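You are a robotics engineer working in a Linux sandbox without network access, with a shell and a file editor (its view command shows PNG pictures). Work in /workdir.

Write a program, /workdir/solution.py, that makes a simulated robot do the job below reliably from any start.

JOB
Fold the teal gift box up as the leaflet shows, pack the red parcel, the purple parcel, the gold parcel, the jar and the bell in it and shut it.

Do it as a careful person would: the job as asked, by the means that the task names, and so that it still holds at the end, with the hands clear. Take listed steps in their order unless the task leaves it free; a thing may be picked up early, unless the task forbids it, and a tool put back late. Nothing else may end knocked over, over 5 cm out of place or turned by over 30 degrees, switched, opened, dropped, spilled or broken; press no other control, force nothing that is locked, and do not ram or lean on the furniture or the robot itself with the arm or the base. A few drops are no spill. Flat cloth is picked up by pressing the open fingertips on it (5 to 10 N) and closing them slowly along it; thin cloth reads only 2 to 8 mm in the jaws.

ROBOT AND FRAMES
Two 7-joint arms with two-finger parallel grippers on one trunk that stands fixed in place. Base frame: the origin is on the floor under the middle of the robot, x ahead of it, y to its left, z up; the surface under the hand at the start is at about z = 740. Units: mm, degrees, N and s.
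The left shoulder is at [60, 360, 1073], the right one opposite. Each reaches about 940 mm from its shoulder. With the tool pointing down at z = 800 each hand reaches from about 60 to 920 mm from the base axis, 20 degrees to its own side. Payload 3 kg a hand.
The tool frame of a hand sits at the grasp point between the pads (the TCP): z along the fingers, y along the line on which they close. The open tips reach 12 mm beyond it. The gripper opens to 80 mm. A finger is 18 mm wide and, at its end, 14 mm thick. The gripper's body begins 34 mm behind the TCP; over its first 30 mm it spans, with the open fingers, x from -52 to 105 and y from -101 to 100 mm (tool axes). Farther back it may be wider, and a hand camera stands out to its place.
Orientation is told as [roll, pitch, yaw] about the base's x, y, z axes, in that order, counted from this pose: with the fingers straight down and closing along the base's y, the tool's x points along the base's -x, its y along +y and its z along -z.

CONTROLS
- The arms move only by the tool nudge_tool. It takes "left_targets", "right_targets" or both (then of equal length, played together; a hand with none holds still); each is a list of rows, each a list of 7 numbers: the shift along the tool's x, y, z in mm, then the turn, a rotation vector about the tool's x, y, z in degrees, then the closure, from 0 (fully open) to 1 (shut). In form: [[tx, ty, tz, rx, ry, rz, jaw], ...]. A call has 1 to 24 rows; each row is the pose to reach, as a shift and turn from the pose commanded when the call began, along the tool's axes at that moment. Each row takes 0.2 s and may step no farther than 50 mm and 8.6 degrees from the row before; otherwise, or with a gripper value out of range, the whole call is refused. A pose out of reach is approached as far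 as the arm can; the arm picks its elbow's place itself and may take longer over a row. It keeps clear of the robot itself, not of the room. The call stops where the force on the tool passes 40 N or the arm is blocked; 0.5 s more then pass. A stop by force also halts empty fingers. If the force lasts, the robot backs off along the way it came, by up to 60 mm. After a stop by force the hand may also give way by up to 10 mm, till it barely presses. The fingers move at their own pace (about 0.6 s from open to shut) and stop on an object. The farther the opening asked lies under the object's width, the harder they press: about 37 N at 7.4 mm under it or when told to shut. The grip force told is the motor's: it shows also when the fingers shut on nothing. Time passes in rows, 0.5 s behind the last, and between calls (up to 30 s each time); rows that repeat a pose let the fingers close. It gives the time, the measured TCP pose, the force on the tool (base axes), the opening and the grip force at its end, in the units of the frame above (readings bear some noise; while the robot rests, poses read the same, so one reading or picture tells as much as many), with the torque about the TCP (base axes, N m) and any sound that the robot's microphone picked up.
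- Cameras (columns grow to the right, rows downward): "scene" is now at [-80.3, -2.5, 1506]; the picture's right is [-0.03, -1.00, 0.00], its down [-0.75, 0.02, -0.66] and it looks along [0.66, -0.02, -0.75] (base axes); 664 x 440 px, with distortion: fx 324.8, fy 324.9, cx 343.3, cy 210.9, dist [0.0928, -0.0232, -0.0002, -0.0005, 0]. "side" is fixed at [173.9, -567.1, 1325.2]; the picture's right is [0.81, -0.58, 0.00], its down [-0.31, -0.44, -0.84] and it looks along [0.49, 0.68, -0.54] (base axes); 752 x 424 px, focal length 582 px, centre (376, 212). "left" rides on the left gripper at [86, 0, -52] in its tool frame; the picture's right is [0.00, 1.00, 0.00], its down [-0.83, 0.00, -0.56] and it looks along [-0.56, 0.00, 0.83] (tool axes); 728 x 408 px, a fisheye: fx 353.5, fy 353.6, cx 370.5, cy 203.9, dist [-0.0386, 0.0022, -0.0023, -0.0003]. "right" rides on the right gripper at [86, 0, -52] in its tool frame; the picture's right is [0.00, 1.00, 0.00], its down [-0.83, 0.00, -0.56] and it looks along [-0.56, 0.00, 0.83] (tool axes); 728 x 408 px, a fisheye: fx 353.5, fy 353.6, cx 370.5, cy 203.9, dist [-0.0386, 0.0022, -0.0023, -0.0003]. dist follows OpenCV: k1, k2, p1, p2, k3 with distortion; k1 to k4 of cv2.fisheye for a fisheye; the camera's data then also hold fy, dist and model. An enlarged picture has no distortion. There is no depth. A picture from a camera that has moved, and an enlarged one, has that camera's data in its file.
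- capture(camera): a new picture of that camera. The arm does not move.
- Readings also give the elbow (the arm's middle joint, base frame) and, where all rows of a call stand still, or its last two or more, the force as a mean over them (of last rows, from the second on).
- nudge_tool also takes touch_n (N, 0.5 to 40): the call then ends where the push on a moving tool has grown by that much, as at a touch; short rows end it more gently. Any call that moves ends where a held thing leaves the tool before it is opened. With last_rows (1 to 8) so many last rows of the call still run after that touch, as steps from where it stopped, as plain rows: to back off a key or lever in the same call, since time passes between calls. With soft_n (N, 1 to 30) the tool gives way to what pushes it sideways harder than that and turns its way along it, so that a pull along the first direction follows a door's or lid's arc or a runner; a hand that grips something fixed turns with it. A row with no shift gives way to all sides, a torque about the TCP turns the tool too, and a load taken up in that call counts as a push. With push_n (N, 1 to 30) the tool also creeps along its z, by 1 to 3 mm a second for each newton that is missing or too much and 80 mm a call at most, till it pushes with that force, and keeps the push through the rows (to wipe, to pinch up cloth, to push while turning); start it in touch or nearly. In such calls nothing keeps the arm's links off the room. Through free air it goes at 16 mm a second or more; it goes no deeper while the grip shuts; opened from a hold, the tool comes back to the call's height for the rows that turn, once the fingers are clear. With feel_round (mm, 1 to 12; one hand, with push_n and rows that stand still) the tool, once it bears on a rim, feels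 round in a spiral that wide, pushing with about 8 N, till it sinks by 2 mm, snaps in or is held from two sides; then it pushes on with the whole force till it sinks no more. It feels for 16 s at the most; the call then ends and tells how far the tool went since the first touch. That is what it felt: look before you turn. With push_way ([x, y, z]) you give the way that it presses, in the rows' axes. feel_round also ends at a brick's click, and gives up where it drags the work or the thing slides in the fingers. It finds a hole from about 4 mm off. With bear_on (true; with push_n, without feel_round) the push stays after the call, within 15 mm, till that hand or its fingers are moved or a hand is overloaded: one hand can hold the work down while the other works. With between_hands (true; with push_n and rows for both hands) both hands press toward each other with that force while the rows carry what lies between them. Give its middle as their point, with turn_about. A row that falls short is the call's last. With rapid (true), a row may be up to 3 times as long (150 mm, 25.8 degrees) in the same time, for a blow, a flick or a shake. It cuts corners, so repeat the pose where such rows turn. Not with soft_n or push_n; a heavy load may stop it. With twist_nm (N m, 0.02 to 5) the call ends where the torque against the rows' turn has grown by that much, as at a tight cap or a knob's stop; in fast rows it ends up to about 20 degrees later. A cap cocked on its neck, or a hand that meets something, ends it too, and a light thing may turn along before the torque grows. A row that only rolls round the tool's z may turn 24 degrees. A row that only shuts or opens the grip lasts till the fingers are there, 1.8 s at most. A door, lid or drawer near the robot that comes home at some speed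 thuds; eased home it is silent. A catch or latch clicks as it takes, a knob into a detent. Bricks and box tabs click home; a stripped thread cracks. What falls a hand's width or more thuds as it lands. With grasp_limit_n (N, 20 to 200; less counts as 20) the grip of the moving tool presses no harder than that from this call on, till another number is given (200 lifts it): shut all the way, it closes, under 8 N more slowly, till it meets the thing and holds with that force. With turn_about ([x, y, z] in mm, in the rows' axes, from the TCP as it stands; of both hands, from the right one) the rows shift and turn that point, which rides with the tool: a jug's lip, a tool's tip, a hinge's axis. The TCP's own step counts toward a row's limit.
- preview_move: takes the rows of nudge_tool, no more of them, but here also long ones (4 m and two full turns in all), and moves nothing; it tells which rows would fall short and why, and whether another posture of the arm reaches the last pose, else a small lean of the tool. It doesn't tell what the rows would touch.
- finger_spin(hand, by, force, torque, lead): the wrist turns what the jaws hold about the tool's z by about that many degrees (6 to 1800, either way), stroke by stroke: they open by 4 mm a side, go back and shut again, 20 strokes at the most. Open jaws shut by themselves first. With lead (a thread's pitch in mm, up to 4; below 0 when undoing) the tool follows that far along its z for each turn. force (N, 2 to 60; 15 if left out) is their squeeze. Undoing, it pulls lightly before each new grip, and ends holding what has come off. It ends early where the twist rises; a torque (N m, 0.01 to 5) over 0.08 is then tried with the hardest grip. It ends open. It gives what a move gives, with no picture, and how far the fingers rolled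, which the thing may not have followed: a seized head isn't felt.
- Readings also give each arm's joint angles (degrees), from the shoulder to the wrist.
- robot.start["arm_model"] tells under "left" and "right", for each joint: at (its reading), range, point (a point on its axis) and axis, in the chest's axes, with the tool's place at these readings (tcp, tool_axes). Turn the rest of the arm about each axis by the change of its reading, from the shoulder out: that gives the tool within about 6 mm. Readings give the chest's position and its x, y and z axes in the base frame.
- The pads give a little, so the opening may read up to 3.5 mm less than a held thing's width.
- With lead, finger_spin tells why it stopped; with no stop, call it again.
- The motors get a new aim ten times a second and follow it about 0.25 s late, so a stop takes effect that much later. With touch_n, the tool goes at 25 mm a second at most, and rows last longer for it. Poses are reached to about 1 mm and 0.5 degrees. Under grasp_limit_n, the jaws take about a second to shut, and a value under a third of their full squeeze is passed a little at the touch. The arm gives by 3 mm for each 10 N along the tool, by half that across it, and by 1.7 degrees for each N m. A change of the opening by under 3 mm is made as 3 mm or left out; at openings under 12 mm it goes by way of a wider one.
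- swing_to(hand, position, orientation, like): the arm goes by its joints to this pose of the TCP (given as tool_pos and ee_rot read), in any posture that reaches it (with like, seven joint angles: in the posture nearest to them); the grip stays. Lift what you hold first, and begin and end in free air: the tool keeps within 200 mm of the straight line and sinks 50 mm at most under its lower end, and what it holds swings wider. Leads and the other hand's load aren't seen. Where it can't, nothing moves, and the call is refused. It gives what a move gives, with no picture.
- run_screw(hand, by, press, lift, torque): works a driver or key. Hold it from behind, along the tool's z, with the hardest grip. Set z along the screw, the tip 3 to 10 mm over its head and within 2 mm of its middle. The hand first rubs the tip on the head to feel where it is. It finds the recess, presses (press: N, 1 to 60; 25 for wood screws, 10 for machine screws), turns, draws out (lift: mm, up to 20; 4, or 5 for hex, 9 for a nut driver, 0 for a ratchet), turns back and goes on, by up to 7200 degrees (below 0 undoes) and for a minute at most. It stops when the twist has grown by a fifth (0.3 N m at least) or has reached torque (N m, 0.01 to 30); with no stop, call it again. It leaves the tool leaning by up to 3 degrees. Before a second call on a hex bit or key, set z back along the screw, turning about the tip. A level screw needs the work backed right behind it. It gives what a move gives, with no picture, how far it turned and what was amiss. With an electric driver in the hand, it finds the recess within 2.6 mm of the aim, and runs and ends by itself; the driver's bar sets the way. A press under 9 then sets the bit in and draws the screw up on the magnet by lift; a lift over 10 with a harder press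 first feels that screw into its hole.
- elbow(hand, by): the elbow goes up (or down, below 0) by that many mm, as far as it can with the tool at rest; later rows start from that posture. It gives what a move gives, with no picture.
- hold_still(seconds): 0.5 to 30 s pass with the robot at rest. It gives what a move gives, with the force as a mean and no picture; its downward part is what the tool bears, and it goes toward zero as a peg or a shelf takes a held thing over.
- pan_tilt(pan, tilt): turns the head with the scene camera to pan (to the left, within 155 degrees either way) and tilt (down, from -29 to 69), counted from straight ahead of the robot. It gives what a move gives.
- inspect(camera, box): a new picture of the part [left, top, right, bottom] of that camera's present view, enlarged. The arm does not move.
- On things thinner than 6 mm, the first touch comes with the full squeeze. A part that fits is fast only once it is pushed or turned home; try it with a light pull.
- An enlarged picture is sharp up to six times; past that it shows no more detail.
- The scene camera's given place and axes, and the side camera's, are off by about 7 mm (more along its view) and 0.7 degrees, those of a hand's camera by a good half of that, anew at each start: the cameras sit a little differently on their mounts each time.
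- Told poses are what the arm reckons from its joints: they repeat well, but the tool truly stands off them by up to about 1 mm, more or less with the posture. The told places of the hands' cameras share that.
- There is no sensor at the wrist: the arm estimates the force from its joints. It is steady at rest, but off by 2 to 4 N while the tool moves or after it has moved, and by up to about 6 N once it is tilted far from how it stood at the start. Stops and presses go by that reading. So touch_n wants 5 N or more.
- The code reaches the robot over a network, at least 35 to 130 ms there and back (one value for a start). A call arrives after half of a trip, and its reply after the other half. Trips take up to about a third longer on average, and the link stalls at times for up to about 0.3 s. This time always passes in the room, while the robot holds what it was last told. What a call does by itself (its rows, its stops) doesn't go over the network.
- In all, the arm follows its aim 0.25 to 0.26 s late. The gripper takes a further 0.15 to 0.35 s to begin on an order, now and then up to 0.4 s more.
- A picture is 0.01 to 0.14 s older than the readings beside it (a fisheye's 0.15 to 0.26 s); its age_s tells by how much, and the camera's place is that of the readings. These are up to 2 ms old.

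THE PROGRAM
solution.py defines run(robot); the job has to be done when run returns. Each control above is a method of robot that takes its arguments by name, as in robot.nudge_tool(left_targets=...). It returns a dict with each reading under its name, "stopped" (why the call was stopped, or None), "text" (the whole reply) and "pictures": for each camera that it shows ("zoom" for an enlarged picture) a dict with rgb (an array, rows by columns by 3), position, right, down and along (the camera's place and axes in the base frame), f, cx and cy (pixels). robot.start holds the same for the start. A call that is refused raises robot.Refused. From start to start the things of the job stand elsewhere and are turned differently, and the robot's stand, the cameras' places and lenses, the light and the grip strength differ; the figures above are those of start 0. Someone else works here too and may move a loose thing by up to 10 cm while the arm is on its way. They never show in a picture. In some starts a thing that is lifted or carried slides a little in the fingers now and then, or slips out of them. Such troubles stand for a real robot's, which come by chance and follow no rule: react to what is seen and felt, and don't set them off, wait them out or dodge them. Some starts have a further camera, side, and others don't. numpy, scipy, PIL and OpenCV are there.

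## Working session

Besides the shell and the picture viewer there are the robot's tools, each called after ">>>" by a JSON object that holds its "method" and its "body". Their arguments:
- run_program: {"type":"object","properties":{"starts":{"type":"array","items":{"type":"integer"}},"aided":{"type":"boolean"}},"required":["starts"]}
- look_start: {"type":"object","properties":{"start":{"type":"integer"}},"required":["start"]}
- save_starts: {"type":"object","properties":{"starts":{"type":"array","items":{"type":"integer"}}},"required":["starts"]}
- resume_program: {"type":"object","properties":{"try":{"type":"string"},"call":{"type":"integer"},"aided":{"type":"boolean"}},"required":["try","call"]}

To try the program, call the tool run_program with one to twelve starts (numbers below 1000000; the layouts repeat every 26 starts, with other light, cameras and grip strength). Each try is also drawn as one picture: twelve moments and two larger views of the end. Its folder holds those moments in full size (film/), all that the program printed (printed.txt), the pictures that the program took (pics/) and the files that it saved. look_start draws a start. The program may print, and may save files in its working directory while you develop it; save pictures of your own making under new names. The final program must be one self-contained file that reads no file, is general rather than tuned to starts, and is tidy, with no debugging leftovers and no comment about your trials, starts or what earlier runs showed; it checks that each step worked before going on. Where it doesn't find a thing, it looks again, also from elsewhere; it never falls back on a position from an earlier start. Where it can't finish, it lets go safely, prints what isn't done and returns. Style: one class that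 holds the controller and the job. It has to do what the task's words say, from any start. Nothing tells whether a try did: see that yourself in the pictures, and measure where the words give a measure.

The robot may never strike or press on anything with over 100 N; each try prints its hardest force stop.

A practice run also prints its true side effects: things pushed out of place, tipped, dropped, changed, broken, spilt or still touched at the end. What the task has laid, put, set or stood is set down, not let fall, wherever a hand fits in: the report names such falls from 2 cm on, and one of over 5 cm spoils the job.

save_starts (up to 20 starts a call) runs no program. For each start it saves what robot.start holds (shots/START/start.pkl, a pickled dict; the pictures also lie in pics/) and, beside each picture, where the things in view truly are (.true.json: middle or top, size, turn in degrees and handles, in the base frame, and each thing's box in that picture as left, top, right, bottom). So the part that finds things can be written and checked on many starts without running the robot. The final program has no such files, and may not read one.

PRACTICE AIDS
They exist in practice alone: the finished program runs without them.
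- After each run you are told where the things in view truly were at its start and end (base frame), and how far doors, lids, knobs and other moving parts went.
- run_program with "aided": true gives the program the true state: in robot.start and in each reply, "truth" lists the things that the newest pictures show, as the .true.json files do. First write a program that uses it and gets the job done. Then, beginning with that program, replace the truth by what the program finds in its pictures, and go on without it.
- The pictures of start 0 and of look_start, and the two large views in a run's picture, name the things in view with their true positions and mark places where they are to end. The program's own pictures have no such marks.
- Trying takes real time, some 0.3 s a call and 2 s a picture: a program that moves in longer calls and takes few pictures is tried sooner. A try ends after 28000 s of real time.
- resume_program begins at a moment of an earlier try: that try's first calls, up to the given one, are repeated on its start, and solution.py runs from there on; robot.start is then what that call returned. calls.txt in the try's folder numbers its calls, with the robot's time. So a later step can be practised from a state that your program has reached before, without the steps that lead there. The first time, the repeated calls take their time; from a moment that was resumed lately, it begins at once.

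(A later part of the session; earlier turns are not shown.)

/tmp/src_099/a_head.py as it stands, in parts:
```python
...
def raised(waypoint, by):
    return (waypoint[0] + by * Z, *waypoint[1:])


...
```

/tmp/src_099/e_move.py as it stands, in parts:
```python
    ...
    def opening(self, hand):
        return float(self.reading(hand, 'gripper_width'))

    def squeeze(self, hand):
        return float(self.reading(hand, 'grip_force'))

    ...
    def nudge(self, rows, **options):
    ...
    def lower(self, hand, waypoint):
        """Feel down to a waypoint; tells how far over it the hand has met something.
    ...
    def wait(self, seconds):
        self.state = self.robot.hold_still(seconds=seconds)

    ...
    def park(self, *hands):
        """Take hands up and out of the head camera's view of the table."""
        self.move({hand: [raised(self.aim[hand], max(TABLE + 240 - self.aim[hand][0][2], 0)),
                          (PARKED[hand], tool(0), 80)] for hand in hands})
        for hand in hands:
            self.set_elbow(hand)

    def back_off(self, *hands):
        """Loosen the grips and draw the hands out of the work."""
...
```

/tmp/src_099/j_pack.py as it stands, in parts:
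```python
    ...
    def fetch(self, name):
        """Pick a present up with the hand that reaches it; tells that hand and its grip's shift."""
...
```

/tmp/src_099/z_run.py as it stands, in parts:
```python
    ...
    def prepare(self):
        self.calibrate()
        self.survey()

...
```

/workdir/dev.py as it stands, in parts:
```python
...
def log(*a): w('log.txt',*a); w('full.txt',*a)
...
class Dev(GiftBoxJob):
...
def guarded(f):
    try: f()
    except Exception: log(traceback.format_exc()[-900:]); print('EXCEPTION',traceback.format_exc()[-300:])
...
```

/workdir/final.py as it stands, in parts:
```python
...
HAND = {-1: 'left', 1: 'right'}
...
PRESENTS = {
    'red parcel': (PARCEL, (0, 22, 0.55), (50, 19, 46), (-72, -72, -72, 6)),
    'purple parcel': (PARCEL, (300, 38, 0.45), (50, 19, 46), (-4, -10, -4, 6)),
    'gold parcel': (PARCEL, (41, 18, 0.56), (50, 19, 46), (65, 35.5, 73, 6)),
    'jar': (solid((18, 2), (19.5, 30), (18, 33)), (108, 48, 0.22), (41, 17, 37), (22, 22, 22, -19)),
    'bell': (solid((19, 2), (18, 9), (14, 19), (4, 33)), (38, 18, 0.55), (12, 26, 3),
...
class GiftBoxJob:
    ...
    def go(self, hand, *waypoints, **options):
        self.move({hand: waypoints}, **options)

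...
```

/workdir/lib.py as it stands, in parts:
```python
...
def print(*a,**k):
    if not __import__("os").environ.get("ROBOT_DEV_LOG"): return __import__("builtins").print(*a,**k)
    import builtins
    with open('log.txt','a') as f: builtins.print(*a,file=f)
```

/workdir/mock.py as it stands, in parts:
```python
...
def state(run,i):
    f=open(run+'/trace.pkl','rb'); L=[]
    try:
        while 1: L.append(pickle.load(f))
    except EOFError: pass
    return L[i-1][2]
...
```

```bash
cd /workdir; cat > solution.py <<'E'
import sys; sys.path.insert(0,'/workdir')
from dev import *
def run(robot):
    s=Dev(robot,371)
    grasp=raised(s.aim[1],-33)
    s.lower(1,grasp)
    for w,n in ((49.3,4),(48.3,20),(47.3,20),(46.3,20)):
        o=[]
        for i in range(n):
            s.go(1,*[(*grasp[:2],56.3)]*2)
            t=s.state['time_s']
            s.nudge({1:[(*grasp[:2],w)]*3})
            o.append(f"{s.opening(1):.1f}/{s.squeeze(1):.0f}/{s.state['time_s']-t:.1f}")
            if s.state['stopped']:
                o.append(s.state['stopped'][:20])
                for k in range(3):
                    s.wait(0.5); o.append(f"[{s.opening(1):.1f}/{s.squeeze(1):.0f}]")
                print(w,*o); return
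        print(w,*o)
E
```

```text
(no output)
```

>>> {"method": "resume_program", "body": {"try": "099_start2000", "call": 371, "aided": true}}

```text
start 2000: the program ran to its end; ended at 723 s after 129 calls; force stops 0; side effects: wish parcel gold broken; picture: runs/103_start2000/film.png
truly, at the start (base frame, mm): teal gift box middle [567.0, 182.0, 741.0], turned 1.0 degrees; red parcel middle [500.0, -109.0, 757.0], turned 17.0 degrees; teal gift box inside top [567.0, 184.0, 743.0], turned 1.0 degrees; purple parcel middle [672.0, -56.0, 757.0], turned -176.0 degrees; gold parcel middle [770.0, -175.0, 757.0], turned -176.0 degrees; jar middle [616.0, -144.0, 756.0], turned 100.0 degrees; bell middle [605.0, -213.0, 757.0], turned -113.0 degrees; red saddle middle [598.0, -345.0, 760.0], turned -5.0 degrees; yellow seat middle [503.0, -345.0, 751.0], turned 3.0 degrees; teal gift box back wall middle [565.0, 279.0, 741.0], turned to -0.0 degrees (shut 90.0, open 0.0); red wheel with axle middle [518.0, -470.0, 768.0], turned -69.0 degrees; red wheel with axle middle [598.0, -470.0, 768.0], turned -69.0 degrees; teal gift box lid middle [564.0, 370.0, 741.0], turned to 0.0 degrees (shut 90.0, open 0.0); wooden elephant middle [714.0, -452.0, 791.0], turned -86.0 degrees; teal gift box left back ear middle [421.0, 276.0, 741.0], turned to 0.0 degrees (shut 90.0, open 0.0); teal gift box right back ear middle [709.0, 281.0, 741.0], turned to 0.0 degrees (shut 90.0, open 0.0)
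truly, at the end (base frame, mm): teal gift box middle [527.0, 234.0, 741.0], turned -92.0 degrees; red parcel middle [505.0, 275.0, 760.0], turned -2.0 degrees; teal gift box inside top [529.0, 234.0, 743.0], turned -92.0 degrees; purple parcel middle [497.0, 204.0, 761.0], turned 179.0 degrees; gold parcel middle [770.0, -172.0, 757.0], turned -176.0 degrees; jar middle [616.0, -144.0, 756.0], turned 100.0 degrees; bell middle [605.0, -213.0, 757.0], turned -113.0 degrees; red saddle middle [598.0, -345.0, 760.0], turned -5.0 degrees; teal gift box right lid wing middle [713.0, 93.0, 742.0], turned to 1.2 degrees (shut 90.0, open 0.0); wooden elephant middle [714.0, -452.0, 791.0], turned -86.0 degrees; rattle middle [473.0, 665.0, 780.0], turned -90.0 degrees; teal gift box right back ear middle [617.0, 88.0, 748.0], turned to 0.2 degrees (shut 90.0, open 0.0); red wheel with axle middle [598.0, -470.0, 768.0], turned -69.0 degrees; yellow seat middle [503.0, -345.0, 751.0], turned 3.0 degrees; wish box leaflet middle [935.0, 110.0, 873.0], turned -88.0 degrees; teal gift box left front ear middle [433.0, 381.0, 750.0], turned to 0.1 degrees (shut 90.0, open 0.0)
truly, parts that move: teal gift box back wall turns from 90 (shut) to 0 (open) degrees: -0 at the start, -0 to -0 on the way, -0 at the end; teal gift box lid turns from 90 (shut) to 0 (open) degrees: 0 at the start, 0 to 0 on the way, 0 at the end; teal gift box left back ear turns from 90 (shut) to 0 (open) degrees: 0 at the start, 0 to 0 on the way, 0 at the end; teal gift box right back ear turns from 90 (shut) to 0 (open) degrees: 0 at the start, 0 to 0.2 on the way, 0.2 at the end; teal gift box right lid wing turns from 90 (shut) to 0 (open) degrees: 1.2 at the start, 1.2 to 1.2 on the way, 1.2 at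 the end; teal gift box left front ear turns from 90 (shut) to 0 (open) degrees: 0.1 at the start, 0.1 to 0.1 on the way, 0.1 at the end
49.3 49.4/2/1.4 49.8/0/1.9 49.8/0/1.5 49.8/0/1.3
48.3 48.8/0/1.6 48.8/0/1.6 48.8/0/1.4 48.8/0/1.4 48.8/0/1.3 48.8/0/1.5 48.8/0/1.5 48.8/0/1.6 48.8/0/1.4 48.8/0/1.6 48.8/0/1.3 48.8/0/1.5 48.8/0/1.3 48.8/0/1.6 48.8/0/1.6 48.8/0/1.6 48.8/0/1.6 48.8/0/1.5 48.8/0/1.3 48.8/0/1.6
47.3 47.9/0/1.4 47.9/0/1.4 47.9/0/1.5 47.9/0/1.3 47.9/0/1.4 47.9/0/1.4 47.9/0/1.6 47.9/0/1.6 47.9/0/1.5 47.9/0/1.5 47.9/0/1.6 47.9/0/1.4 47.9/0/1.4 47.9/0/1.4 47.9/0/1.5 47.9/0/1.3 47.9/0/1.6 47.9/0/1.6 47.9/0/1.4 47.9/0/1.6
46.3 46.7/0/1.5 46.7/0/1.5 46.7/0/1.5 46.7/0/1.6 46.7/0/1.6 46.7/0/1.4 46.7/0/1.3 46.7/0/1.3 46.7/0/1.3 46.7/0/1.3 46.7/0/1.4 46.7/0/1.6 46.7/0/1.6 46.7/0/1.5 46.7/0/1.5 46.7/0/1.5 46.7/0/1.6 46.7/0/1.4 46.7/0/1.6 46.7/0/1.6
```

```bash
cd /workdir; cat > solution.py <<'E'
import sys; sys.path.insert(0,'/workdir')
from dev import *
def run(robot):
    s=Dev(robot,371)
    up=raised(s.aim[1],40)
    s.go(1,up)
    for i in range(24):
        s.go(1,*[(*up[:2],56)]*2)
        t=s.state['time_s']; w0=s.opening(1)
        s.nudge({1:[(up[0]+1.5*Z,up[1],46.25)]})
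        o=[f"{s.state['time_s']-t:.2f}:{s.opening(1):.1f}/{s.squeeze(1):.0f}"]
        for k in range(5):
            r=robot.capture(camera='left')
            o.append(f"{r['time_s']-t:.2f}:{r['right_gripper_width']:.1f}/{r['right_grip_force']:.0f}")
        s.wait(0.5)
        print(w0,*o,s.opening(1))
E
```

```text
(no output)
```

>>> {"method": "resume_program", "body": {"try": "099_start2000", "call": 371}}

```text
start 2000: the program crashed; ended at 546 s after 4 calls; force stops 0; side effects: none; picture: runs/104_start2000/film.png
truly, at the start (base frame, mm): teal gift box middle [567.0, 182.0, 741.0], turned 1.0 degrees; red parcel middle [500.0, -109.0, 757.0], turned 17.0 degrees; teal gift box inside top [567.0, 184.0, 743.0], turned 1.0 degrees; purple parcel middle [672.0, -56.0, 757.0], turned -176.0 degrees; gold parcel middle [770.0, -175.0, 757.0], turned -176.0 degrees; jar middle [616.0, -144.0, 756.0], turned 100.0 degrees; bell middle [605.0, -213.0, 757.0], turned -113.0 degrees; red saddle middle [598.0, -345.0, 760.0], turned -5.0 degrees; yellow seat middle [503.0, -345.0, 751.0], turned 3.0 degrees; teal gift box back wall middle [565.0, 279.0, 741.0], turned to -0.0 degrees (shut 90.0, open 0.0); red wheel with axle middle [518.0, -470.0, 768.0], turned -69.0 degrees; red wheel with axle middle [598.0, -470.0, 768.0], turned -69.0 degrees; teal gift box lid middle [564.0, 370.0, 741.0], turned to 0.0 degrees (shut 90.0, open 0.0); wooden elephant middle [714.0, -452.0, 791.0], turned -86.0 degrees; teal gift box left back ear middle [421.0, 276.0, 741.0], turned to 0.0 degrees (shut 90.0, open 0.0); teal gift box right back ear middle [709.0, 281.0, 741.0], turned to 0.0 degrees (shut 90.0, open 0.0)
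truly, at the end (base frame, mm): teal gift box middle [527.0, 234.0, 741.0], turned -92.0 degrees; red parcel middle [505.0, 275.0, 760.0], turned -2.0 degrees; teal gift box inside top [529.0, 234.0, 743.0], turned -92.0 degrees; purple parcel middle [497.0, 204.0, 761.0], turned 179.0 degrees; gold parcel middle [770.0, -175.0, 757.0], turned -176.0 degrees; jar middle [616.0, -144.0, 756.0], turned 100.0 degrees; bell middle [605.0, -213.0, 757.0], turned -113.0 degrees; red saddle middle [598.0, -345.0, 760.0], turned -5.0 degrees; wooden elephant middle [714.0, -452.0, 791.0], turned -86.0 degrees; teal gift box right lid wing middle [713.0, 93.0, 742.0], turned to 1.2 degrees (shut 90.0, open 0.0); rattle middle [473.0, 665.0, 780.0], turned -90.0 degrees; teal gift box right back ear middle [617.0, 88.0, 748.0], turned to 0.2 degrees (shut 90.0, open 0.0); wish box leaflet middle [935.0, 110.0, 873.0], turned -88.0 degrees; red wheel with axle middle [598.0, -470.0, 768.0], turned -69.0 degrees; yellow seat middle [503.0, -345.0, 751.0], turned 3.0 degrees; teal gift box left front ear middle [433.0, 381.0, 750.0], turned to 0.1 degrees (shut 90.0, open 0.0)
truly, parts that move: teal gift box back wall turns from 90 (shut) to 0 (open) degrees: -0 at the start, -0 to -0 on the way, -0 at the end; teal gift box lid turns from 90 (shut) to 0 (open) degrees: 0 at the start, 0 to 0 on the way, 0 at the end; teal gift box left back ear turns from 90 (shut) to 0 (open) degrees: 0 at the start, 0 to 0 on the way, 0 at the end; teal gift box right back ear turns from 90 (shut) to 0 (open) degrees: 0 at the start, 0 to 0.2 on the way, 0.2 at the end; teal gift box right lid wing turns from 90 (shut) to 0 (open) degrees: 1.2 at the start, 1.2 to 1.2 on the way, 1.2 at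 the end; teal gift box left front ear turns from 90 (shut) to 0 (open) degrees: 0.1 at the start, 0.1 to 0.1 on the way, 0.1 at the end
Traceback (most recent call last):
  File "solution.py", line 14, in run
    o.append(f"{r['time_s']-t:.2f}:{r['right_gripper_width']:.1f}/{r['right_grip_force']:.0f}")
                ~^^^^^^^^^^
KeyError: 'time_s'
```

```bash
cd /workdir; cat > solution.py <<'E'
import sys; sys.path.insert(0,'/workdir')
from dev import *
def run(robot):
    s=Dev(robot,371)
    up=raised(s.aim[1],40)
    s.go(1,up)
    r=robot.capture(camera='left'); print(list(r), r['text'][:200])
    t=s.state['time_s']
    for f in (lambda:robot.pan_tilt(pan=0,tilt=48),lambda:robot.pan_tilt(pan=0,tilt=48),lambda:robot.elbow(hand='left',by=0),lambda:robot.elbow(hand='left',by=1)):
        try:
            r=f(); print(r['time_s']-t); t=r['time_s']
        except robot.Refused as e: print(e)
    o=[]
    for i in range(60):
        s.go(1,*[(*up[:2],56)]*2)
        t=s.state['time_s']; w0=s.opening(1)
        s.nudge({1:[(up[0]+1.5*Z,up[1],46.25)]})
        o.append(f"{s.state['time_s']-t:.2f}:{s.opening(1):.1f}/{s.squeeze(1):.0f}")
        s.wait(0.5)
        o[-1]+=f">{s.opening(1):.1f}"
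    print(*o)
E
```

```text
(no output)
```

>>> {"method": "resume_program", "body": {"try": "099_start2000", "call": 371}}

```text
start 2000: the program ran to its end; ended at 758 s after 186 calls; force stops 0; side effects: none; picture: runs/105_start2000/film.png
truly, at the start (base frame, mm): teal gift box middle [567.0, 182.0, 741.0], turned 1.0 degrees; red parcel middle [500.0, -109.0, 757.0], turned 17.0 degrees; teal gift box inside top [567.0, 184.0, 743.0], turned 1.0 degrees; purple parcel middle [672.0, -56.0, 757.0], turned -176.0 degrees; gold parcel middle [770.0, -175.0, 757.0], turned -176.0 degrees; jar middle [616.0, -144.0, 756.0], turned 100.0 degrees; bell middle [605.0, -213.0, 757.0], turned -113.0 degrees; red saddle middle [598.0, -345.0, 760.0], turned -5.0 degrees; yellow seat middle [503.0, -345.0, 751.0], turned 3.0 degrees; teal gift box back wall middle [565.0, 279.0, 741.0], turned to -0.0 degrees (shut 90.0, open 0.0); red wheel with axle middle [518.0, -470.0, 768.0], turned -69.0 degrees; red wheel with axle middle [598.0, -470.0, 768.0], turned -69.0 degrees; teal gift box lid middle [564.0, 370.0, 741.0], turned to 0.0 degrees (shut 90.0, open 0.0); wooden elephant middle [714.0, -452.0, 791.0], turned -86.0 degrees; teal gift box left back ear middle [421.0, 276.0, 741.0], turned to 0.0 degrees (shut 90.0, open 0.0); teal gift box right back ear middle [709.0, 281.0, 741.0], turned to 0.0 degrees (shut 90.0, open 0.0)
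truly, at the end (base frame, mm): teal gift box middle [527.0, 234.0, 741.0], turned -92.0 degrees; red parcel middle [505.0, 275.0, 760.0], turned -2.0 degrees; teal gift box inside top [529.0, 234.0, 743.0], turned -92.0 degrees; purple parcel middle [497.0, 204.0, 761.0], turned 179.0 degrees; gold parcel middle [770.0, -175.0, 757.0], turned -176.0 degrees; jar middle [616.0, -144.0, 756.0], turned 100.0 degrees; bell middle [605.0, -213.0, 757.0], turned -113.0 degrees; red saddle middle [598.0, -345.0, 760.0], turned -5.0 degrees; wooden elephant middle [714.0, -452.0, 791.0], turned -86.0 degrees; teal gift box right lid wing middle [713.0, 93.0, 742.0], turned to 1.2 degrees (shut 90.0, open 0.0); rattle middle [473.0, 665.0, 780.0], turned -90.0 degrees; teal gift box right back ear middle [617.0, 88.0, 748.0], turned to 0.2 degrees (shut 90.0, open 0.0); wish box leaflet middle [935.0, 110.0, 873.0], turned -88.0 degrees; red wheel with axle middle [598.0, -470.0, 768.0], turned -69.0 degrees; yellow seat middle [503.0, -345.0, 751.0], turned 3.0 degrees; teal gift box left front ear middle [433.0, 381.0, 750.0], turned to 0.1 degrees (shut 90.0, open 0.0)
truly, parts that move: teal gift box back wall turns from 90 (shut) to 0 (open) degrees: -0 at the start, -0 to -0 on the way, -0 at the end; teal gift box lid turns from 90 (shut) to 0 (open) degrees: 0 at the start, 0 to 0 on the way, 0 at the end; teal gift box left back ear turns from 90 (shut) to 0 (open) degrees: 0 at the start, 0 to 0 on the way, 0 at the end; teal gift box right back ear turns from 90 (shut) to 0 (open) degrees: 0 at the start, 0 to 0.2 on the way, 0.2 at the end; teal gift box right lid wing turns from 90 (shut) to 0 (open) degrees: 1.2 at the start, 1.2 to 1.2 on the way, 1.2 at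 the end; teal gift box left front ear turns from 90 (shut) to 0 (open) degrees: 0.1 at the start, 0.1 to 0.1 on the way, 0.1 at the end
['stopped', 'text', 'taken', 'pictures'] taken
1.2000000000000455
1.0
0.8999999999999773
0.8999999999999773
1.30:46.0/0>46.0 1.30:46.0/0>46.0 1.30:46.0/0>46.0 1.20:46.0/0>46.0 1.30:46.0/0>46.0 1.30:46.0/0>46.0 1.30:46.0/0>46.0 1.30:46.0/0>46.0 1.20:46.0/0>46.0 1.30:46.0/0>46.0 1.30:46.0/0>46.0 1.30:46.0/0>46.0 1.30:46.0/0>46.0 1.20:46.0/0>46.0 1.30:46.0/0>46.0 1.30:46.0/0>46.0 1.30:46.0/0>46.0 1.20:46.0/0>46.0 1.30:46.0/0>46.0 1.30:46.0/0>46.0 1.30:46.0/0>46.0 1.30:46.0/0>46.0 1.20:46.0/0>46.0 1.20:46.0/0>46.0 1.30:46.0/0>46.0 1.30:46.0/0>46.0 1.30:46.0/0>46.0 1.20:46.0/0>46.0 1.30:46.0/0>46.0 1.30:46.0/0>46.0 1.30:46.0/0>46.0 1.20:46.0/0>46.0 1.20:46.0/0>46.0 1.30:46.0/0>46.0 1.30:46.0/0>46.0 1.30:46.0/0>46.0 1.20:46.0/0>46.0 1.30:46.0/0>46.0 1.30:46.0/0>46.0 1.30:46.0/0>46.0 1.20:46.0/0>46.0 1.20:46.0/0>46.0 1.30:46.0/0>46.0 1.30:46.0/0>46.0 1.30:46.0/0>46.0 1.20:46.0/0>46.0 1.20:46.0/0>46.0 1.20:46.0/0>46.0 1.30:46.0/0>46.0 1.30:46.0/0>46.0 1.30:46.0/0>46.0 1.30:46.0/0>46.0 1.20:46.0/0>46.0 1.30:46.0/0>46.0 1.30:46.0/0>46.0 1.30:46.0/0>46.0 1.20:46.0/0>46.0 1.20:46.0/0>46.0 1.30:46.0/0>46.0 1.30:46.0/0>46.0
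```

```bash
cd /workdir; cat > solution.py <<'E'
import sys; sys.path.insert(0,'/workdir')
from dev import *
class X(Dev):
    def pick(s,hand,name,grasp):
        width,height,gentle=PRESENTS[name][2]
        s.go(hand,raised(grasp,70),*[raised(grasp,52-height)]*2)
        s.lower(hand,grasp)
        w=gentle+(s.strength-30)/20
        P=lambda w,dz=0:(grasp[0]+dz*Z,grasp[1],w)
        def close(k):
            if k=='A': s.nudge({hand:[P(56)]*2},grasp_limit_n=200); s.nudge({hand:[P(w)]*3})
            if k=='B': s.nudge({hand:[P(56)]*2},grasp_limit_n=20); s.nudge({hand:[P(w)]*3})
            if k=='C':
                s.nudge({hand:[P(w+6.6)]*2},grasp_limit_n=200); s.nudge({hand:[P(w+3.3)]}); s.nudge({hand:[P(w)]})
            if k=='D': s.nudge({hand:[P(56,1.5)]},grasp_limit_n=200); s.nudge({hand:[P(w)]})
        i=list(PRESENTS).index(name)
        for k in ('BCD'*2)[i:i+3]+'A':
            o=[]
            for n in range(12):
                close(k); o.append(f'{s.opening(hand):.1f}/{s.squeeze(hand):.0f}'+('!' if s.state['stopped'] else ''))
                broken=s.squeeze(hand)<1 or s.state['stopped']
                if broken: break
            log('EXP',name[:3],k,f'{w:.1f}',*o,'BROKEN' if broken else '')
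            if broken: break
        s.go(hand,*[P(62)]*2,P(62,120),grasp_limit_n=200)
def main(s):
    s.prepare()
    z=(*s.aim[1][:2],0); s.go(1,z,z,z); s.go(1,z,z,z); log('EXP strength',s.strength)
    for name in list(PRESENTS)[:3]:
        try:
            h,_=s.fetch(name)
            if h<0: s.park(-1)
        except RuntimeError as e: log('EXP',name,e); s.back_off(*HAND)
def run(robot):
    s=X(robot); guarded(lambda:main(s))
E
```

```text
(no output)
```

>>> {"method": "run_program", "body": {"starts": [7,8,15,21,2000,14]}}

```text
start 7: the program ran to its end; ended at 231 s after 147 calls; force stops 0; side effects: wish parcel red broken; wish parcel purple broken; wish parcel gold broken; picture: runs/106_start7/film.png
truly, at the start (base frame, mm): teal gift box middle [666.0, 207.0, 741.0], turned -28.0 degrees; red parcel middle [825.0, -292.0, 757.0], turned -111.0 degrees; teal gift box inside top [667.0, 208.0, 743.0], turned -28.0 degrees; purple parcel middle [653.0, -138.0, 757.0], turned -75.0 degrees; gold parcel middle [894.0, -152.0, 757.0], turned -103.0 degrees; jar middle [559.0, -95.0, 756.0], turned 145.0 degrees; bell middle [614.0, -244.0, 757.0], turned -4.0 degrees; yellow seat middle [603.0, -395.0, 751.0], turned 3.0 degrees; red saddle middle [698.0, -395.0, 760.0], turned -5.0 degrees; teal gift box front wall middle [621.0, 121.0, 741.0], turned to -0.0 degrees (shut 90.0, open 0.0); teal gift box wall top middle [608.0, 98.0, 741.0], turned to -0.0 degrees (shut 90.0, open 0.0); teal gift box back wall middle [712.0, 292.0, 741.0], turned to -0.0 degrees (shut 90.0, open 0.0); teal gift box left side middle [539.0, 274.0, 741.0], turned to 0.0 degrees (shut 90.0, open 0.0); teal gift box inner wall middle [596.0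, 76.0, 741.0], turned to 0.0 degrees (shut 90.0, open 0.0); teal gift box left front ear middle [492.0, 187.0, 741.0], turned to -0.0 degrees (shut 90.0, open 0.0); red wheel with axle middle [618.0, -520.0, 768.0], turned -69.0 degrees
truly, at the end (base frame, mm): teal gift box middle [666.0, 207.0, 741.0], turned -28.0 degrees; red parcel middle [823.0, -292.0, 757.0], turned -111.0 degrees; teal gift box inside top [667.0, 208.0, 743.0], turned -28.0 degrees; purple parcel middle [652.0, -138.0, 757.0], turned -75.0 degrees; gold parcel middle [894.0, -145.0, 757.0], turned -105.0 degrees; jar middle [559.0, -95.0, 756.0], turned 145.0 degrees; bell middle [614.0, -244.0, 757.0], turned -4.0 degrees; teal gift box lid middle [755.0, 373.0, 741.0], turned to 0.0 degrees (shut 90.0, open 0.0); teal gift box lid flap middle [796.0, 450.0, 741.0], turned to 0.0 degrees (shut 90.0, open 0.0); teal gift box back wall middle [712.0, 292.0, 741.0], turned to -0.0 degrees (shut 90.0, open 0.0); teal gift box left lid wing middle [638.0, 438.0, 741.0], turned to 0.0 degrees (shut 90.0, open 0.0); teal gift box left back ear middle [584.0, 359.0, 741.0], turned to 0.0 degrees (shut 90.0, open 0.0); teal gift box right front ear middle [746.0, 51.0, 741.0], turned to -0.0 degrees (shut 90.0, open 0.0); teal gift box right lid wing middle [874.0, 312.0, 741.0], turned to 0.0 degrees (shut 90.0, open 0.0); red saddle middle [698.0, -395.0, 760.0], turned -5.0 degrees; teal gift box right back ear middle [838.0, 224.0, 741.0], turned to 0.0 degrees (shut 90.0, open 0.0)
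truly, parts that move: teal gift box front wall turns from 90 (shut) to 0 (open) degrees: -0 at the start, -0 to -0 on the way, -0 at the end; teal gift box wall top turns from 90 (shut) to 0 (open) degrees: -0 at the start, -0 to -0 on the way, -0 at the end; teal gift box back wall turns from 90 (shut) to 0 (open) degrees: -0 at the start, -0 to -0 on the way, -0 at the end; teal gift box left side turns from 90 (shut) to 0 (open) degrees: 0 at the start, 0 to 0 on the way, 0 at the end; teal gift box inner wall turns from 90 (shut) to 0 (open) degrees: 0 at the start, 0 to 0 on the way, 0 at the end; teal gift box left front ear turns from 90 (shut) to 0 (open) degrees: -0 at the start, -0 to -0 on the way, -0 at the end; teal gift box left lid wing turns from 90 (shut) to 0 (open) degrees: 0 at the start, 0 to 0 on the way, 0 at the end; teal gift box left back ear turns from 90 (shut) to 0 (open) degrees: 0 at the start, 0 to 0 on the way, 0 at the end

start 8: the program ran to its end; ended at 252 s after 168 calls; force stops 0; side effects: wish parcel red broken; wish parcel purple broken; wish parcel gold broken; picture: runs/106_start8/film.png
truly, at the start (base frame, mm): teal gift box middle [702.0, 175.0, 741.0], turned 4.0 degrees; red parcel middle [621.0, -204.0, 757.0], turned 32.0 degrees; teal gift box inside top [702.0, 177.0, 743.0], turned 4.0 degrees; purple parcel middle [520.0, -185.0, 757.0], turned -86.0 degrees; gold parcel middle [752.0, -160.0, 757.0], turned 86.0 degrees; jar middle [600.0, -60.0, 756.0], turned 53.0 degrees; bell middle [843.0, -145.0, 757.0], turned -6.0 degrees; yellow seat middle [553.0, -395.0, 751.0], turned 3.0 degrees; red saddle middle [648.0, -395.0, 760.0], turned -5.0 degrees; teal gift box left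 back ear middle [551.0, 260.0, 741.0], turned to 0.0 degrees (shut 90.0, open 0.0); red wheel with axle middle [568.0, -520.0, 768.0], turned -69.0 degrees; teal gift box left side middle [558.0, 165.0, 741.0], turned to 0.0 degrees (shut 90.0, open 0.0); teal gift box back wall middle [695.0, 271.0, 741.0], turned to -0.0 degrees (shut 90.0, open 0.0); teal gift box left lid wing middle [554.0, 356.0, 741.0], turned to 0.0 degrees (shut 90.0, open 0.0); red wheel with axle middle [648.0, -520.0, 768.0], turned -69.0 degrees; teal gift box lid middle [688.0, 363.0, 741.0], turned to 0.0 degrees (shut 90.0, open 0.0)
truly, at the end (base frame, mm): teal gift box middle [702.0, 175.0, 741.0], turned 4.0 degrees; red parcel middle [621.0, -204.0, 757.0], turned 31.0 degrees; teal gift box inside top [702.0, 177.0, 743.0], turned 4.0 degrees; purple parcel middle [519.0, -185.0, 757.0], turned -86.0 degrees; gold parcel middle [752.0, -159.0, 757.0], turned 86.0 degrees; jar middle [600.0, -60.0, 756.0], turned 53.0 degrees; bell middle [843.0, -145.0, 757.0], turned -6.0 degrees; teal gift box inner wall middle [712.0, 27.0, 741.0], turned to 0.0 degrees (shut 90.0, open 0.0); teal gift box wall top middle [711.0, 53.0, 741.0], turned to -0.0 degrees (shut 90.0, open 0.0); teal gift box lid middle [688.0, 363.0, 741.0], turned to 0.0 degrees (shut 90.0, open 0.0); teal gift box right lid wing middle [822.0, 375.0, 741.0], turned to 0.0 degrees (shut 90.0, open 0.0); teal gift box back wall middle [695.0, 271.0, 741.0], turned to -0.0 degrees (shut 90.0, open 0.0); teal gift box lid flap middle [682.0, 450.0, 741.0], turned to 0.0 degrees (shut 90.0, open 0.0); teal gift box front wall middle [709.0, 78.0, 741.0], turned to -0.0 degrees (shut 90.0, open 0.0); red saddle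 middle [648.0, -395.0, 760.0], turned -5.0 degrees; teal gift box right back ear middle [838.0, 281.0, 741.0], turned to 0.0 degrees (shut 90.0, open 0.0)
truly, parts that move: teal gift box left back ear turns from 90 (shut) to 0 (open) degrees: 0 at the start, 0 to 0 on the way, 0 at the end; teal gift box left side turns from 90 (shut) to 0 (open) degrees: 0 at the start, 0 to 0 on the way, 0 at the end; teal gift box back wall turns from 90 (shut) to 0 (open) degrees: -0 at the start, -0 to -0 on the way, -0 at the end; teal gift box left lid wing turns from 90 (shut) to 0 (open) degrees: 0 at the start, 0 to 0 on the way, 0 at the end; teal gift box lid turns from 90 (shut) to 0 (open) degrees: 0 at the start, 0 to 0 on the way, 0 at the end; teal gift box lid flap turns from 90 (shut) to 0 (open) degrees: 0 at the start, 0 to 0 on the way, 0 at the end; teal gift box front wall turns from 90 (shut) to 0 (open) degrees: -0 at the start, -0 to -0 on the way, -0 at the end; teal gift box right back ear turns from 90 (shut) to 0 (open) degrees: 0 at the start, 0 to 0 on the way, 0 at the end

start 15: the program ran to its end; ended at 510 s after 364 calls; force stops 0; side effects: none; picture: runs/106_start15/film.png
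truly, at the start (base frame, mm): teal gift box middle [712.0, 212.0, 741.0], turned 17.0 degrees; red parcel middle [594.0, -11.0, 757.0], turned 12.0 degrees; teal gift box inside top [712.0, 214.0, 743.0], turned 17.0 degrees; purple parcel middle [690.0, -199.0, 757.0], turned 44.0 degrees; gold parcel middle [812.0, -119.0, 757.0], turned 54.0 degrees; jar middle [731.0, -17.0, 756.0], turned 89.0 degrees; bell middle [603.0, -94.0, 757.0], turned 66.0 degrees; yellow seat middle [553.0, -295.0, 751.0], turned 3.0 degrees; teal gift box left lid wing middle [528.0, 355.0, 741.0], turned to 0.0 degrees (shut 90.0, open 0.0); teal gift box left back ear middle [546.0, 261.0, 741.0], turned to 0.0 degrees (shut 90.0, open 0.0); red saddle middle [648.0, -295.0, 760.0], turned -5.0 degrees; red wheel with axle middle [568.0, -420.0, 768.0], turned -69.0 degrees; teal gift box lid middle [656.0, 392.0, 741.0], turned to 0.0 degrees (shut 90.0, open 0.0); teal gift box back wall middle [684.0, 305.0, 741.0], turned to -0.0 degrees (shut 90.0, open 0.0); red wheel with axle middle [648.0, -420.0, 768.0], turned -69.0 degrees; teal gift box left side middle [575.0, 170.0, 741.0], turned to 0.0 degrees (shut 90.0, open 0.0)
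truly, at the end (base frame, mm): teal gift box middle [712.0, 212.0, 741.0], turned 17.0 degrees; red parcel middle [595.0, -10.0, 757.0], turned 11.0 degrees; teal gift box inside top [712.0, 214.0, 743.0], turned 17.0 degrees; purple parcel middle [690.0, -198.0, 757.0], turned 44.0 degrees; gold parcel middle [811.0, -119.0, 757.0], turned 54.0 degrees; jar middle [731.0, -17.0, 756.0], turned 89.0 degrees; bell middle [603.0, -94.0, 757.0], turned 66.0 degrees; teal gift box inner wall middle [756.0, 71.0, 741.0], turned to 0.0 degrees (shut 90.0, open 0.0); teal gift box right lid wing middle [784.0, 435.0, 741.0], turned to 0.0 degrees (shut 90.0, open 0.0); teal gift box wall top middle [749.0, 95.0, 741.0], turned to -0.0 degrees (shut 90.0, open 0.0); red saddle middle [648.0, -295.0, 760.0], turned -5.0 degrees; teal gift box right back ear middle [821.0, 347.0, 741.0], turned to 0.0 degrees (shut 90.0, open 0.0); teal gift box lid middle [656.0, 392.0, 741.0], turned to 0.0 degrees (shut 90.0, open 0.0); teal gift box back wall middle [684.0, 305.0, 741.0], turned to -0.0 degrees (shut 90.0, open 0.0); teal gift box front wall middle [741.0, 120.0, 741.0], turned to -0.0 degrees (shut 90.0, open 0.0); wooden elephant middle [764.0, -402.0, 791.0], turned -86.0 degrees
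truly, parts that move: teal gift box left lid wing turns from 90 (shut) to 0 (open) degrees: 0 at the start, 0 to 0 on the way, 0 at the end; teal gift box left back ear turns from 90 (shut) to 0 (open) degrees: 0 at the start, 0 to 0 on the way, 0 at the end; teal gift box lid turns from 90 (shut) to 0 (open) degrees: 0 at the start, 0 to 0 on the way, 0 at the end; teal gift box back wall turns from 90 (shut) to 0 (open) degrees: -0 at the start, -0 to -0 on the way, -0 at the end; teal gift box left side turns from 90 (shut) to 0 (open) degrees: 0 at the start, 0 to 0 on the way, 0 at the end; teal gift box lid flap turns from 90 (shut) to 0 (open) degrees: 0 at the start, 0 to 0 on the way, 0 at the end; teal gift box front wall turns from 90 (shut) to 0 (open) degrees: -0 at the start, -0 to -0 on the way, -0 at the end; teal gift box right side turns from 90 (shut) to 0 (open) degrees: 0 at the start, 0 to 0 on the way, 0 at the end

start 21: the program ran to its end; ended at 428 s after 289 calls; force stops 0; side effects: wish parcel red broken; picture: runs/106_start21/film.png
truly, at the start (base frame, mm): teal gift box middle [656.0, 169.0, 741.0], turned -29.0 degrees; red parcel middle [548.0, -86.0, 757.0], turned 163.0 degrees; teal gift box inside top [657.0, 171.0, 743.0], turned -29.0 degrees; purple parcel middle [646.0, -215.0, 757.0], turned -10.0 degrees; gold parcel middle [792.0, -71.0, 757.0], turned -147.0 degrees; jar middle [526.0, -219.0, 756.0], turned -113.0 degrees; bell middle [684.0, -89.0, 757.0], turned 24.0 degrees; teal gift box left side middle [530.0, 238.0, 741.0], turned to 0.0 degrees (shut 90.0, open 0.0); teal gift box left back ear middle [576.0, 323.0, 741.0], turned to 0.0 degrees (shut 90.0, open 0.0); teal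 gift box left front ear middle [482.0, 151.0, 741.0], turned to -0.0 degrees (shut 90.0, open 0.0); teal gift box back wall middle [703.0, 254.0, 741.0], turned to -0.0 degrees (shut 90.0, open 0.0); teal gift box front wall middle [610.0, 84.0, 741.0], turned to -0.0 degrees (shut 90.0, open 0.0); teal gift box left lid wing middle [630.0, 401.0, 741.0], turned to 0.0 degrees (shut 90.0, open 0.0); teal gift box wall top middle [597.0, 62.0, 741.0], turned to -0.0 degrees (shut 90.0, open 0.0); teal gift box inner wall middle [585.0, 39.0, 741.0], turned to 0.0 degrees (shut 90.0, open 0.0); teal gift box lid middle [747.0, 334.0, 741.0], turned to 0.0 degrees (shut 90.0, open 0.0)
truly, at the end (base frame, mm): teal gift box middle [656.0, 169.0, 741.0], turned -29.0 degrees; red parcel middle [548.0, -84.0, 757.0], turned 163.0 degrees; teal gift box inside top [657.0, 171.0, 743.0], turned -29.0 degrees; purple parcel middle [645.0, -214.0, 757.0], turned -10.0 degrees; gold parcel middle [792.0, -70.0, 757.0], turned -147.0 degrees; jar middle [526.0, -219.0, 756.0], turned -113.0 degrees; bell middle [684.0, -89.0, 757.0], turned 24.0 degrees; teal gift box right front ear middle [735.0, 13.0, 741.0], turned to -0.0 degrees (shut 90.0, open 0.0); teal gift box right side middle [783.0, 100.0, 741.0], turned to 0.0 degrees (shut 90.0, open 0.0); wish box leaflet middle [1004.0, 42.0, 873.0], turned -89.0 degrees; teal gift box lid middle [747.0, 334.0, 741.0], turned to 0.0 degrees (shut 90.0, open 0.0); teal gift box back wall middle [703.0, 254.0, 741.0], turned to -0.0 degrees (shut 90.0, open 0.0); teal gift box inner wall middle [585.0, 39.0, 741.0], turned to 0.0 degrees (shut 90.0, open 0.0); teal gift box wall top middle [597.0, 62.0, 741.0], turned to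 -0.0 degrees (shut 90.0, open 0.0); teal gift box left lid wing middle [630.0, 401.0, 741.0], turned to 0.0 degrees (shut 90.0, open 0.0); teal gift box front wall middle [610.0, 84.0, 741.0], turned to -0.0 degrees (shut 90.0, open 0.0)
truly, parts that move: teal gift box left side turns from 90 (shut) to 0 (open) degrees: 0 at the start, 0 to 0 on the way, 0 at the end; teal gift box left back ear turns from 90 (shut) to 0 (open) degrees: 0 at the start, 0 to 0 on the way, 0 at the end; teal gift box left front ear turns from 90 (shut) to 0 (open) degrees: -0 at the start, -0 to -0 on the way, -0 at the end; teal gift box back wall turns from 90 (shut) to 0 (open) degrees: -0 at the start, -0 to -0 on the way, -0 at the end; teal gift box front wall turns from 90 (shut) to 0 (open) degrees: -0 at the start, -0 to -0 on the way, -0 at the end; teal gift box left lid wing turns from 90 (shut) to 0 (open) degrees: 0 at the start, 0 to 0 on the way, 0 at the end; teal gift box wall top turns from 90 (shut) to 0 (open) degrees: -0 at the start, -0 to -0 on the way, -0 at the end; teal gift box inner wall turns from 90 (shut) to 0 (open) degrees: 0 at the start, 0 to 0 on the way, 0 at the end

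start 2000: the program ran to its end; ended at 153 s after 103 calls; force stops 0; side effects: wish parcel red broken; wish parcel purple broken; wish parcel gold broken; picture: runs/106_start2000/film.png
truly, at the start (base frame, mm): teal gift box middle [567.0, 182.0, 741.0], turned 1.0 degrees; red parcel middle [500.0, -109.0, 757.0], turned 17.0 degrees; teal gift box inside top [567.0, 184.0, 743.0], turned 1.0 degrees; purple parcel middle [672.0, -56.0, 757.0], turned -176.0 degrees; gold parcel middle [770.0, -175.0, 757.0], turned -176.0 degrees; jar middle [616.0, -144.0, 756.0], turned 100.0 degrees; bell middle [605.0, -213.0, 757.0], turned -113.0 degrees; red saddle middle [598.0, -345.0, 760.0], turned -5.0 degrees; yellow seat middle [503.0, -345.0, 751.0], turned 3.0 degrees; teal gift box back wall middle [565.0, 279.0, 741.0], turned to -0.0 degrees (shut 90.0, open 0.0); red wheel with axle middle [518.0, -470.0, 768.0], turned -69.0 degrees; red wheel with axle middle [598.0, -470.0, 768.0], turned -69.0 degrees; teal gift box lid middle [564.0, 370.0, 741.0], turned to 0.0 degrees (shut 90.0, open 0.0); wooden elephant middle [714.0, -452.0, 791.0], turned -86.0 degrees; teal gift box left back ear middle [421.0, 276.0, 741.0], turned to 0.0 degrees (shut 90.0, open 0.0); teal gift box right back ear middle [709.0, 281.0, 741.0], turned to 0.0 degrees (shut 90.0, open 0.0)
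truly, at the end (base frame, mm): teal gift box middle [567.0, 182.0, 741.0], turned 1.0 degrees; red parcel middle [499.0, -106.0, 757.0], turned 16.0 degrees; teal gift box inside top [567.0, 184.0, 743.0], turned 1.0 degrees; purple parcel middle [672.0, -54.0, 757.0], turned -176.0 degrees; gold parcel middle [770.0, -173.0, 757.0], turned -176.0 degrees; jar middle [616.0, -144.0, 756.0], turned 100.0 degrees; bell middle [605.0, -213.0, 757.0], turned -113.0 degrees; teal gift box lid middle [564.0, 370.0, 741.0], turned to 0.0 degrees (shut 90.0, open 0.0); red saddle middle [598.0, -345.0, 760.0], turned -5.0 degrees; teal gift box right lid wing middle [698.0, 375.0, 741.0], turned to 0.0 degrees (shut 90.0, open 0.0); teal gift box back wall middle [565.0, 279.0, 741.0], turned to -0.0 degrees (shut 90.0, open 0.0); teal gift box lid flap middle [562.0, 457.0, 741.0], turned to 0.0 degrees (shut 90.0, open 0.0); teal gift box right back ear middle [709.0, 281.0, 741.0], turned to 0.0 degrees (shut 90.0, open 0.0); wooden elephant middle [714.0, -452.0, 791.0], turned -86.0 degrees; teal gift box right front ear middle [713.0, 85.0, 741.0], turned to -0.0 degrees (shut 90.0, open 0.0); teal gift box left lid wing middle [430.0, 371.0, 741.0], turned to 0.0 degrees (shut 90.0, open 0.0)
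truly, parts that move: teal gift box back wall turns from 90 (shut) to 0 (open) degrees: -0 at the start, -0 to -0 on the way, -0 at the end; teal gift box lid turns from 90 (shut) to 0 (open) degrees: 0 at the start, 0 to 0 on the way, 0 at the end; teal gift box left back ear turns from 90 (shut) to 0 (open) degrees: 0 at the start, 0 to 0 on the way, 0 at the end; teal gift box right back ear turns from 90 (shut) to 0 (open) degrees: 0 at the start, 0 to 0 on the way, 0 at the end; teal gift box lid flap turns from 90 (shut) to 0 (open) degrees: 0 at the start, 0 to 0 on the way, 0 at the end; teal gift box left lid wing turns from 90 (shut) to 0 (open) degrees: 0 at the start, 0 to 0 on the way, 0 at the end; teal gift box left side turns from 90 (shut) to 0 (open) degrees: 0 at the start, 0 to 0 on the way, 0 at the end; teal gift box front wall turns from 90 (shut) to 0 (open) degrees: -0 at the start, -0 to -0 on the way, -0 at the end

start 14: the program ran to its end; ended at 511 s after 366 calls; force stops 0; side effects: none; picture: runs/106_start14/film.png
truly, at the start (base frame, mm): teal gift box middle [557.0, 154.0, 741.0], turned 14.0 degrees; red parcel middle [775.0, -287.0, 757.0], turned -75.0 degrees; teal gift box inside top [557.0, 156.0, 743.0], turned 14.0 degrees; purple parcel middle [591.0, -122.0, 757.0], turned -80.0 degrees; gold parcel middle [717.0, -150.0, 757.0], turned -84.0 degrees; jar middle [520.0, -267.0, 756.0], turned 157.0 degrees; bell middle [820.0, -150.0, 757.0], turned 93.0 degrees; red saddle middle [598.0, -395.0, 760.0], turned -5.0 degrees; teal gift box back wall middle [534.0, 248.0, 741.0], turned to -0.0 degrees (shut 90.0, open 0.0); yellow seat middle [503.0, -395.0, 751.0], turned 3.0 degrees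; teal gift box lid middle [512.0, 337.0, 741.0], turned to -0.0 degrees (shut 90.0, open 0.0); teal gift box left back ear middle [395.0, 213.0, 741.0], turned to 0.0 degrees (shut 90.0, open 0.0); teal gift box left side middle [417.0, 120.0, 741.0], turned to 0.0 degrees (shut 90.0, open 0.0); red wheel with axle middle [518.0, -520.0, 768.0], turned -69.0 degrees; red wheel with axle middle [598.0, -520.0, 768.0], turned -69.0 degrees; teal gift box right back ear middle [674.0, 282.0, 741.0], turned to 0.0 degrees (shut 90.0, open 0.0)
truly, at the end (base frame, mm): teal gift box middle [557.0, 154.0, 741.0], turned 14.0 degrees; red parcel middle [774.0, -287.0, 757.0], turned -76.0 degrees; teal gift box inside top [557.0, 156.0, 743.0], turned 14.0 degrees; purple parcel middle [589.0, -121.0, 757.0], turned -80.0 degrees; gold parcel middle [715.0, -150.0, 757.0], turned -84.0 degrees; jar middle [520.0, -267.0, 756.0], turned 157.0 degrees; bell middle [820.0, -150.0, 757.0], turned 93.0 degrees; teal gift box inner wall middle [593.0, 10.0, 741.0], turned to -0.0 degrees (shut 90.0, open 0.0); teal gift box lid middle [512.0, 337.0, 741.0], turned to -0.0 degrees (shut 90.0, open 0.0); teal gift box wall top middle [587.0, 35.0, 741.0], turned to -0.0 degrees (shut 90.0, open 0.0); teal gift box back wall middle [534.0, 248.0, 741.0], turned to -0.0 degrees (shut 90.0, open 0.0); teal gift box right lid wing middle [642.0, 372.0, 741.0], turned to 0.0 degrees (shut 90.0, open 0.0); teal gift box right back ear middle [674.0, 282.0, 741.0], turned to 0.0 degrees (shut 90.0, open 0.0); teal gift box right front ear middle [721.0, 92.0, 741.0], turned to -0.0 degrees (shut 90.0, open 0.0); teal gift box front wall middle [580.0, 60.0, 741.0], turned to -0.0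 degrees (shut 90.0, open 0.0); teal gift box lid flap middle [491.0, 422.0, 741.0], turned to 0.0 degrees (shut 90.0, open 0.0)
truly, parts that move: teal gift box back wall turns from 90 (shut) to 0 (open) degrees: -0 at the start, -0 to -0 on the way, -0 at the end; teal gift box lid turns from 90 (shut) to 0 (open) degrees: -0 at the start, -0 to -0 on the way, -0 at the end; teal gift box left back ear turns from 90 (shut) to 0 (open) degrees: 0 at the start, 0 to 0 on the way, 0 at the end; teal gift box left side turns from 90 (shut) to 0 (open) degrees: 0 at the start, 0 to 0 on the way, 0 at the end; teal gift box right back ear turns from 90 (shut) to 0 (open) degrees: 0 at the start, 0 to 0 on the way, 0 at the end; teal gift box lid flap turns from 90 (shut) to 0 (open) degrees: 0 at the start, 0 to 0 on the way, 0 at the end; teal gift box front wall turns from 90 (shut) to 0 (open) degrees: -0 at the start, -0 to -0 on the way, -0 at the end; teal gift box wall top turns from 90 (shut) to 0 (open) degrees: -0 at the start, -0 to -0 on the way, -0 at the end
```

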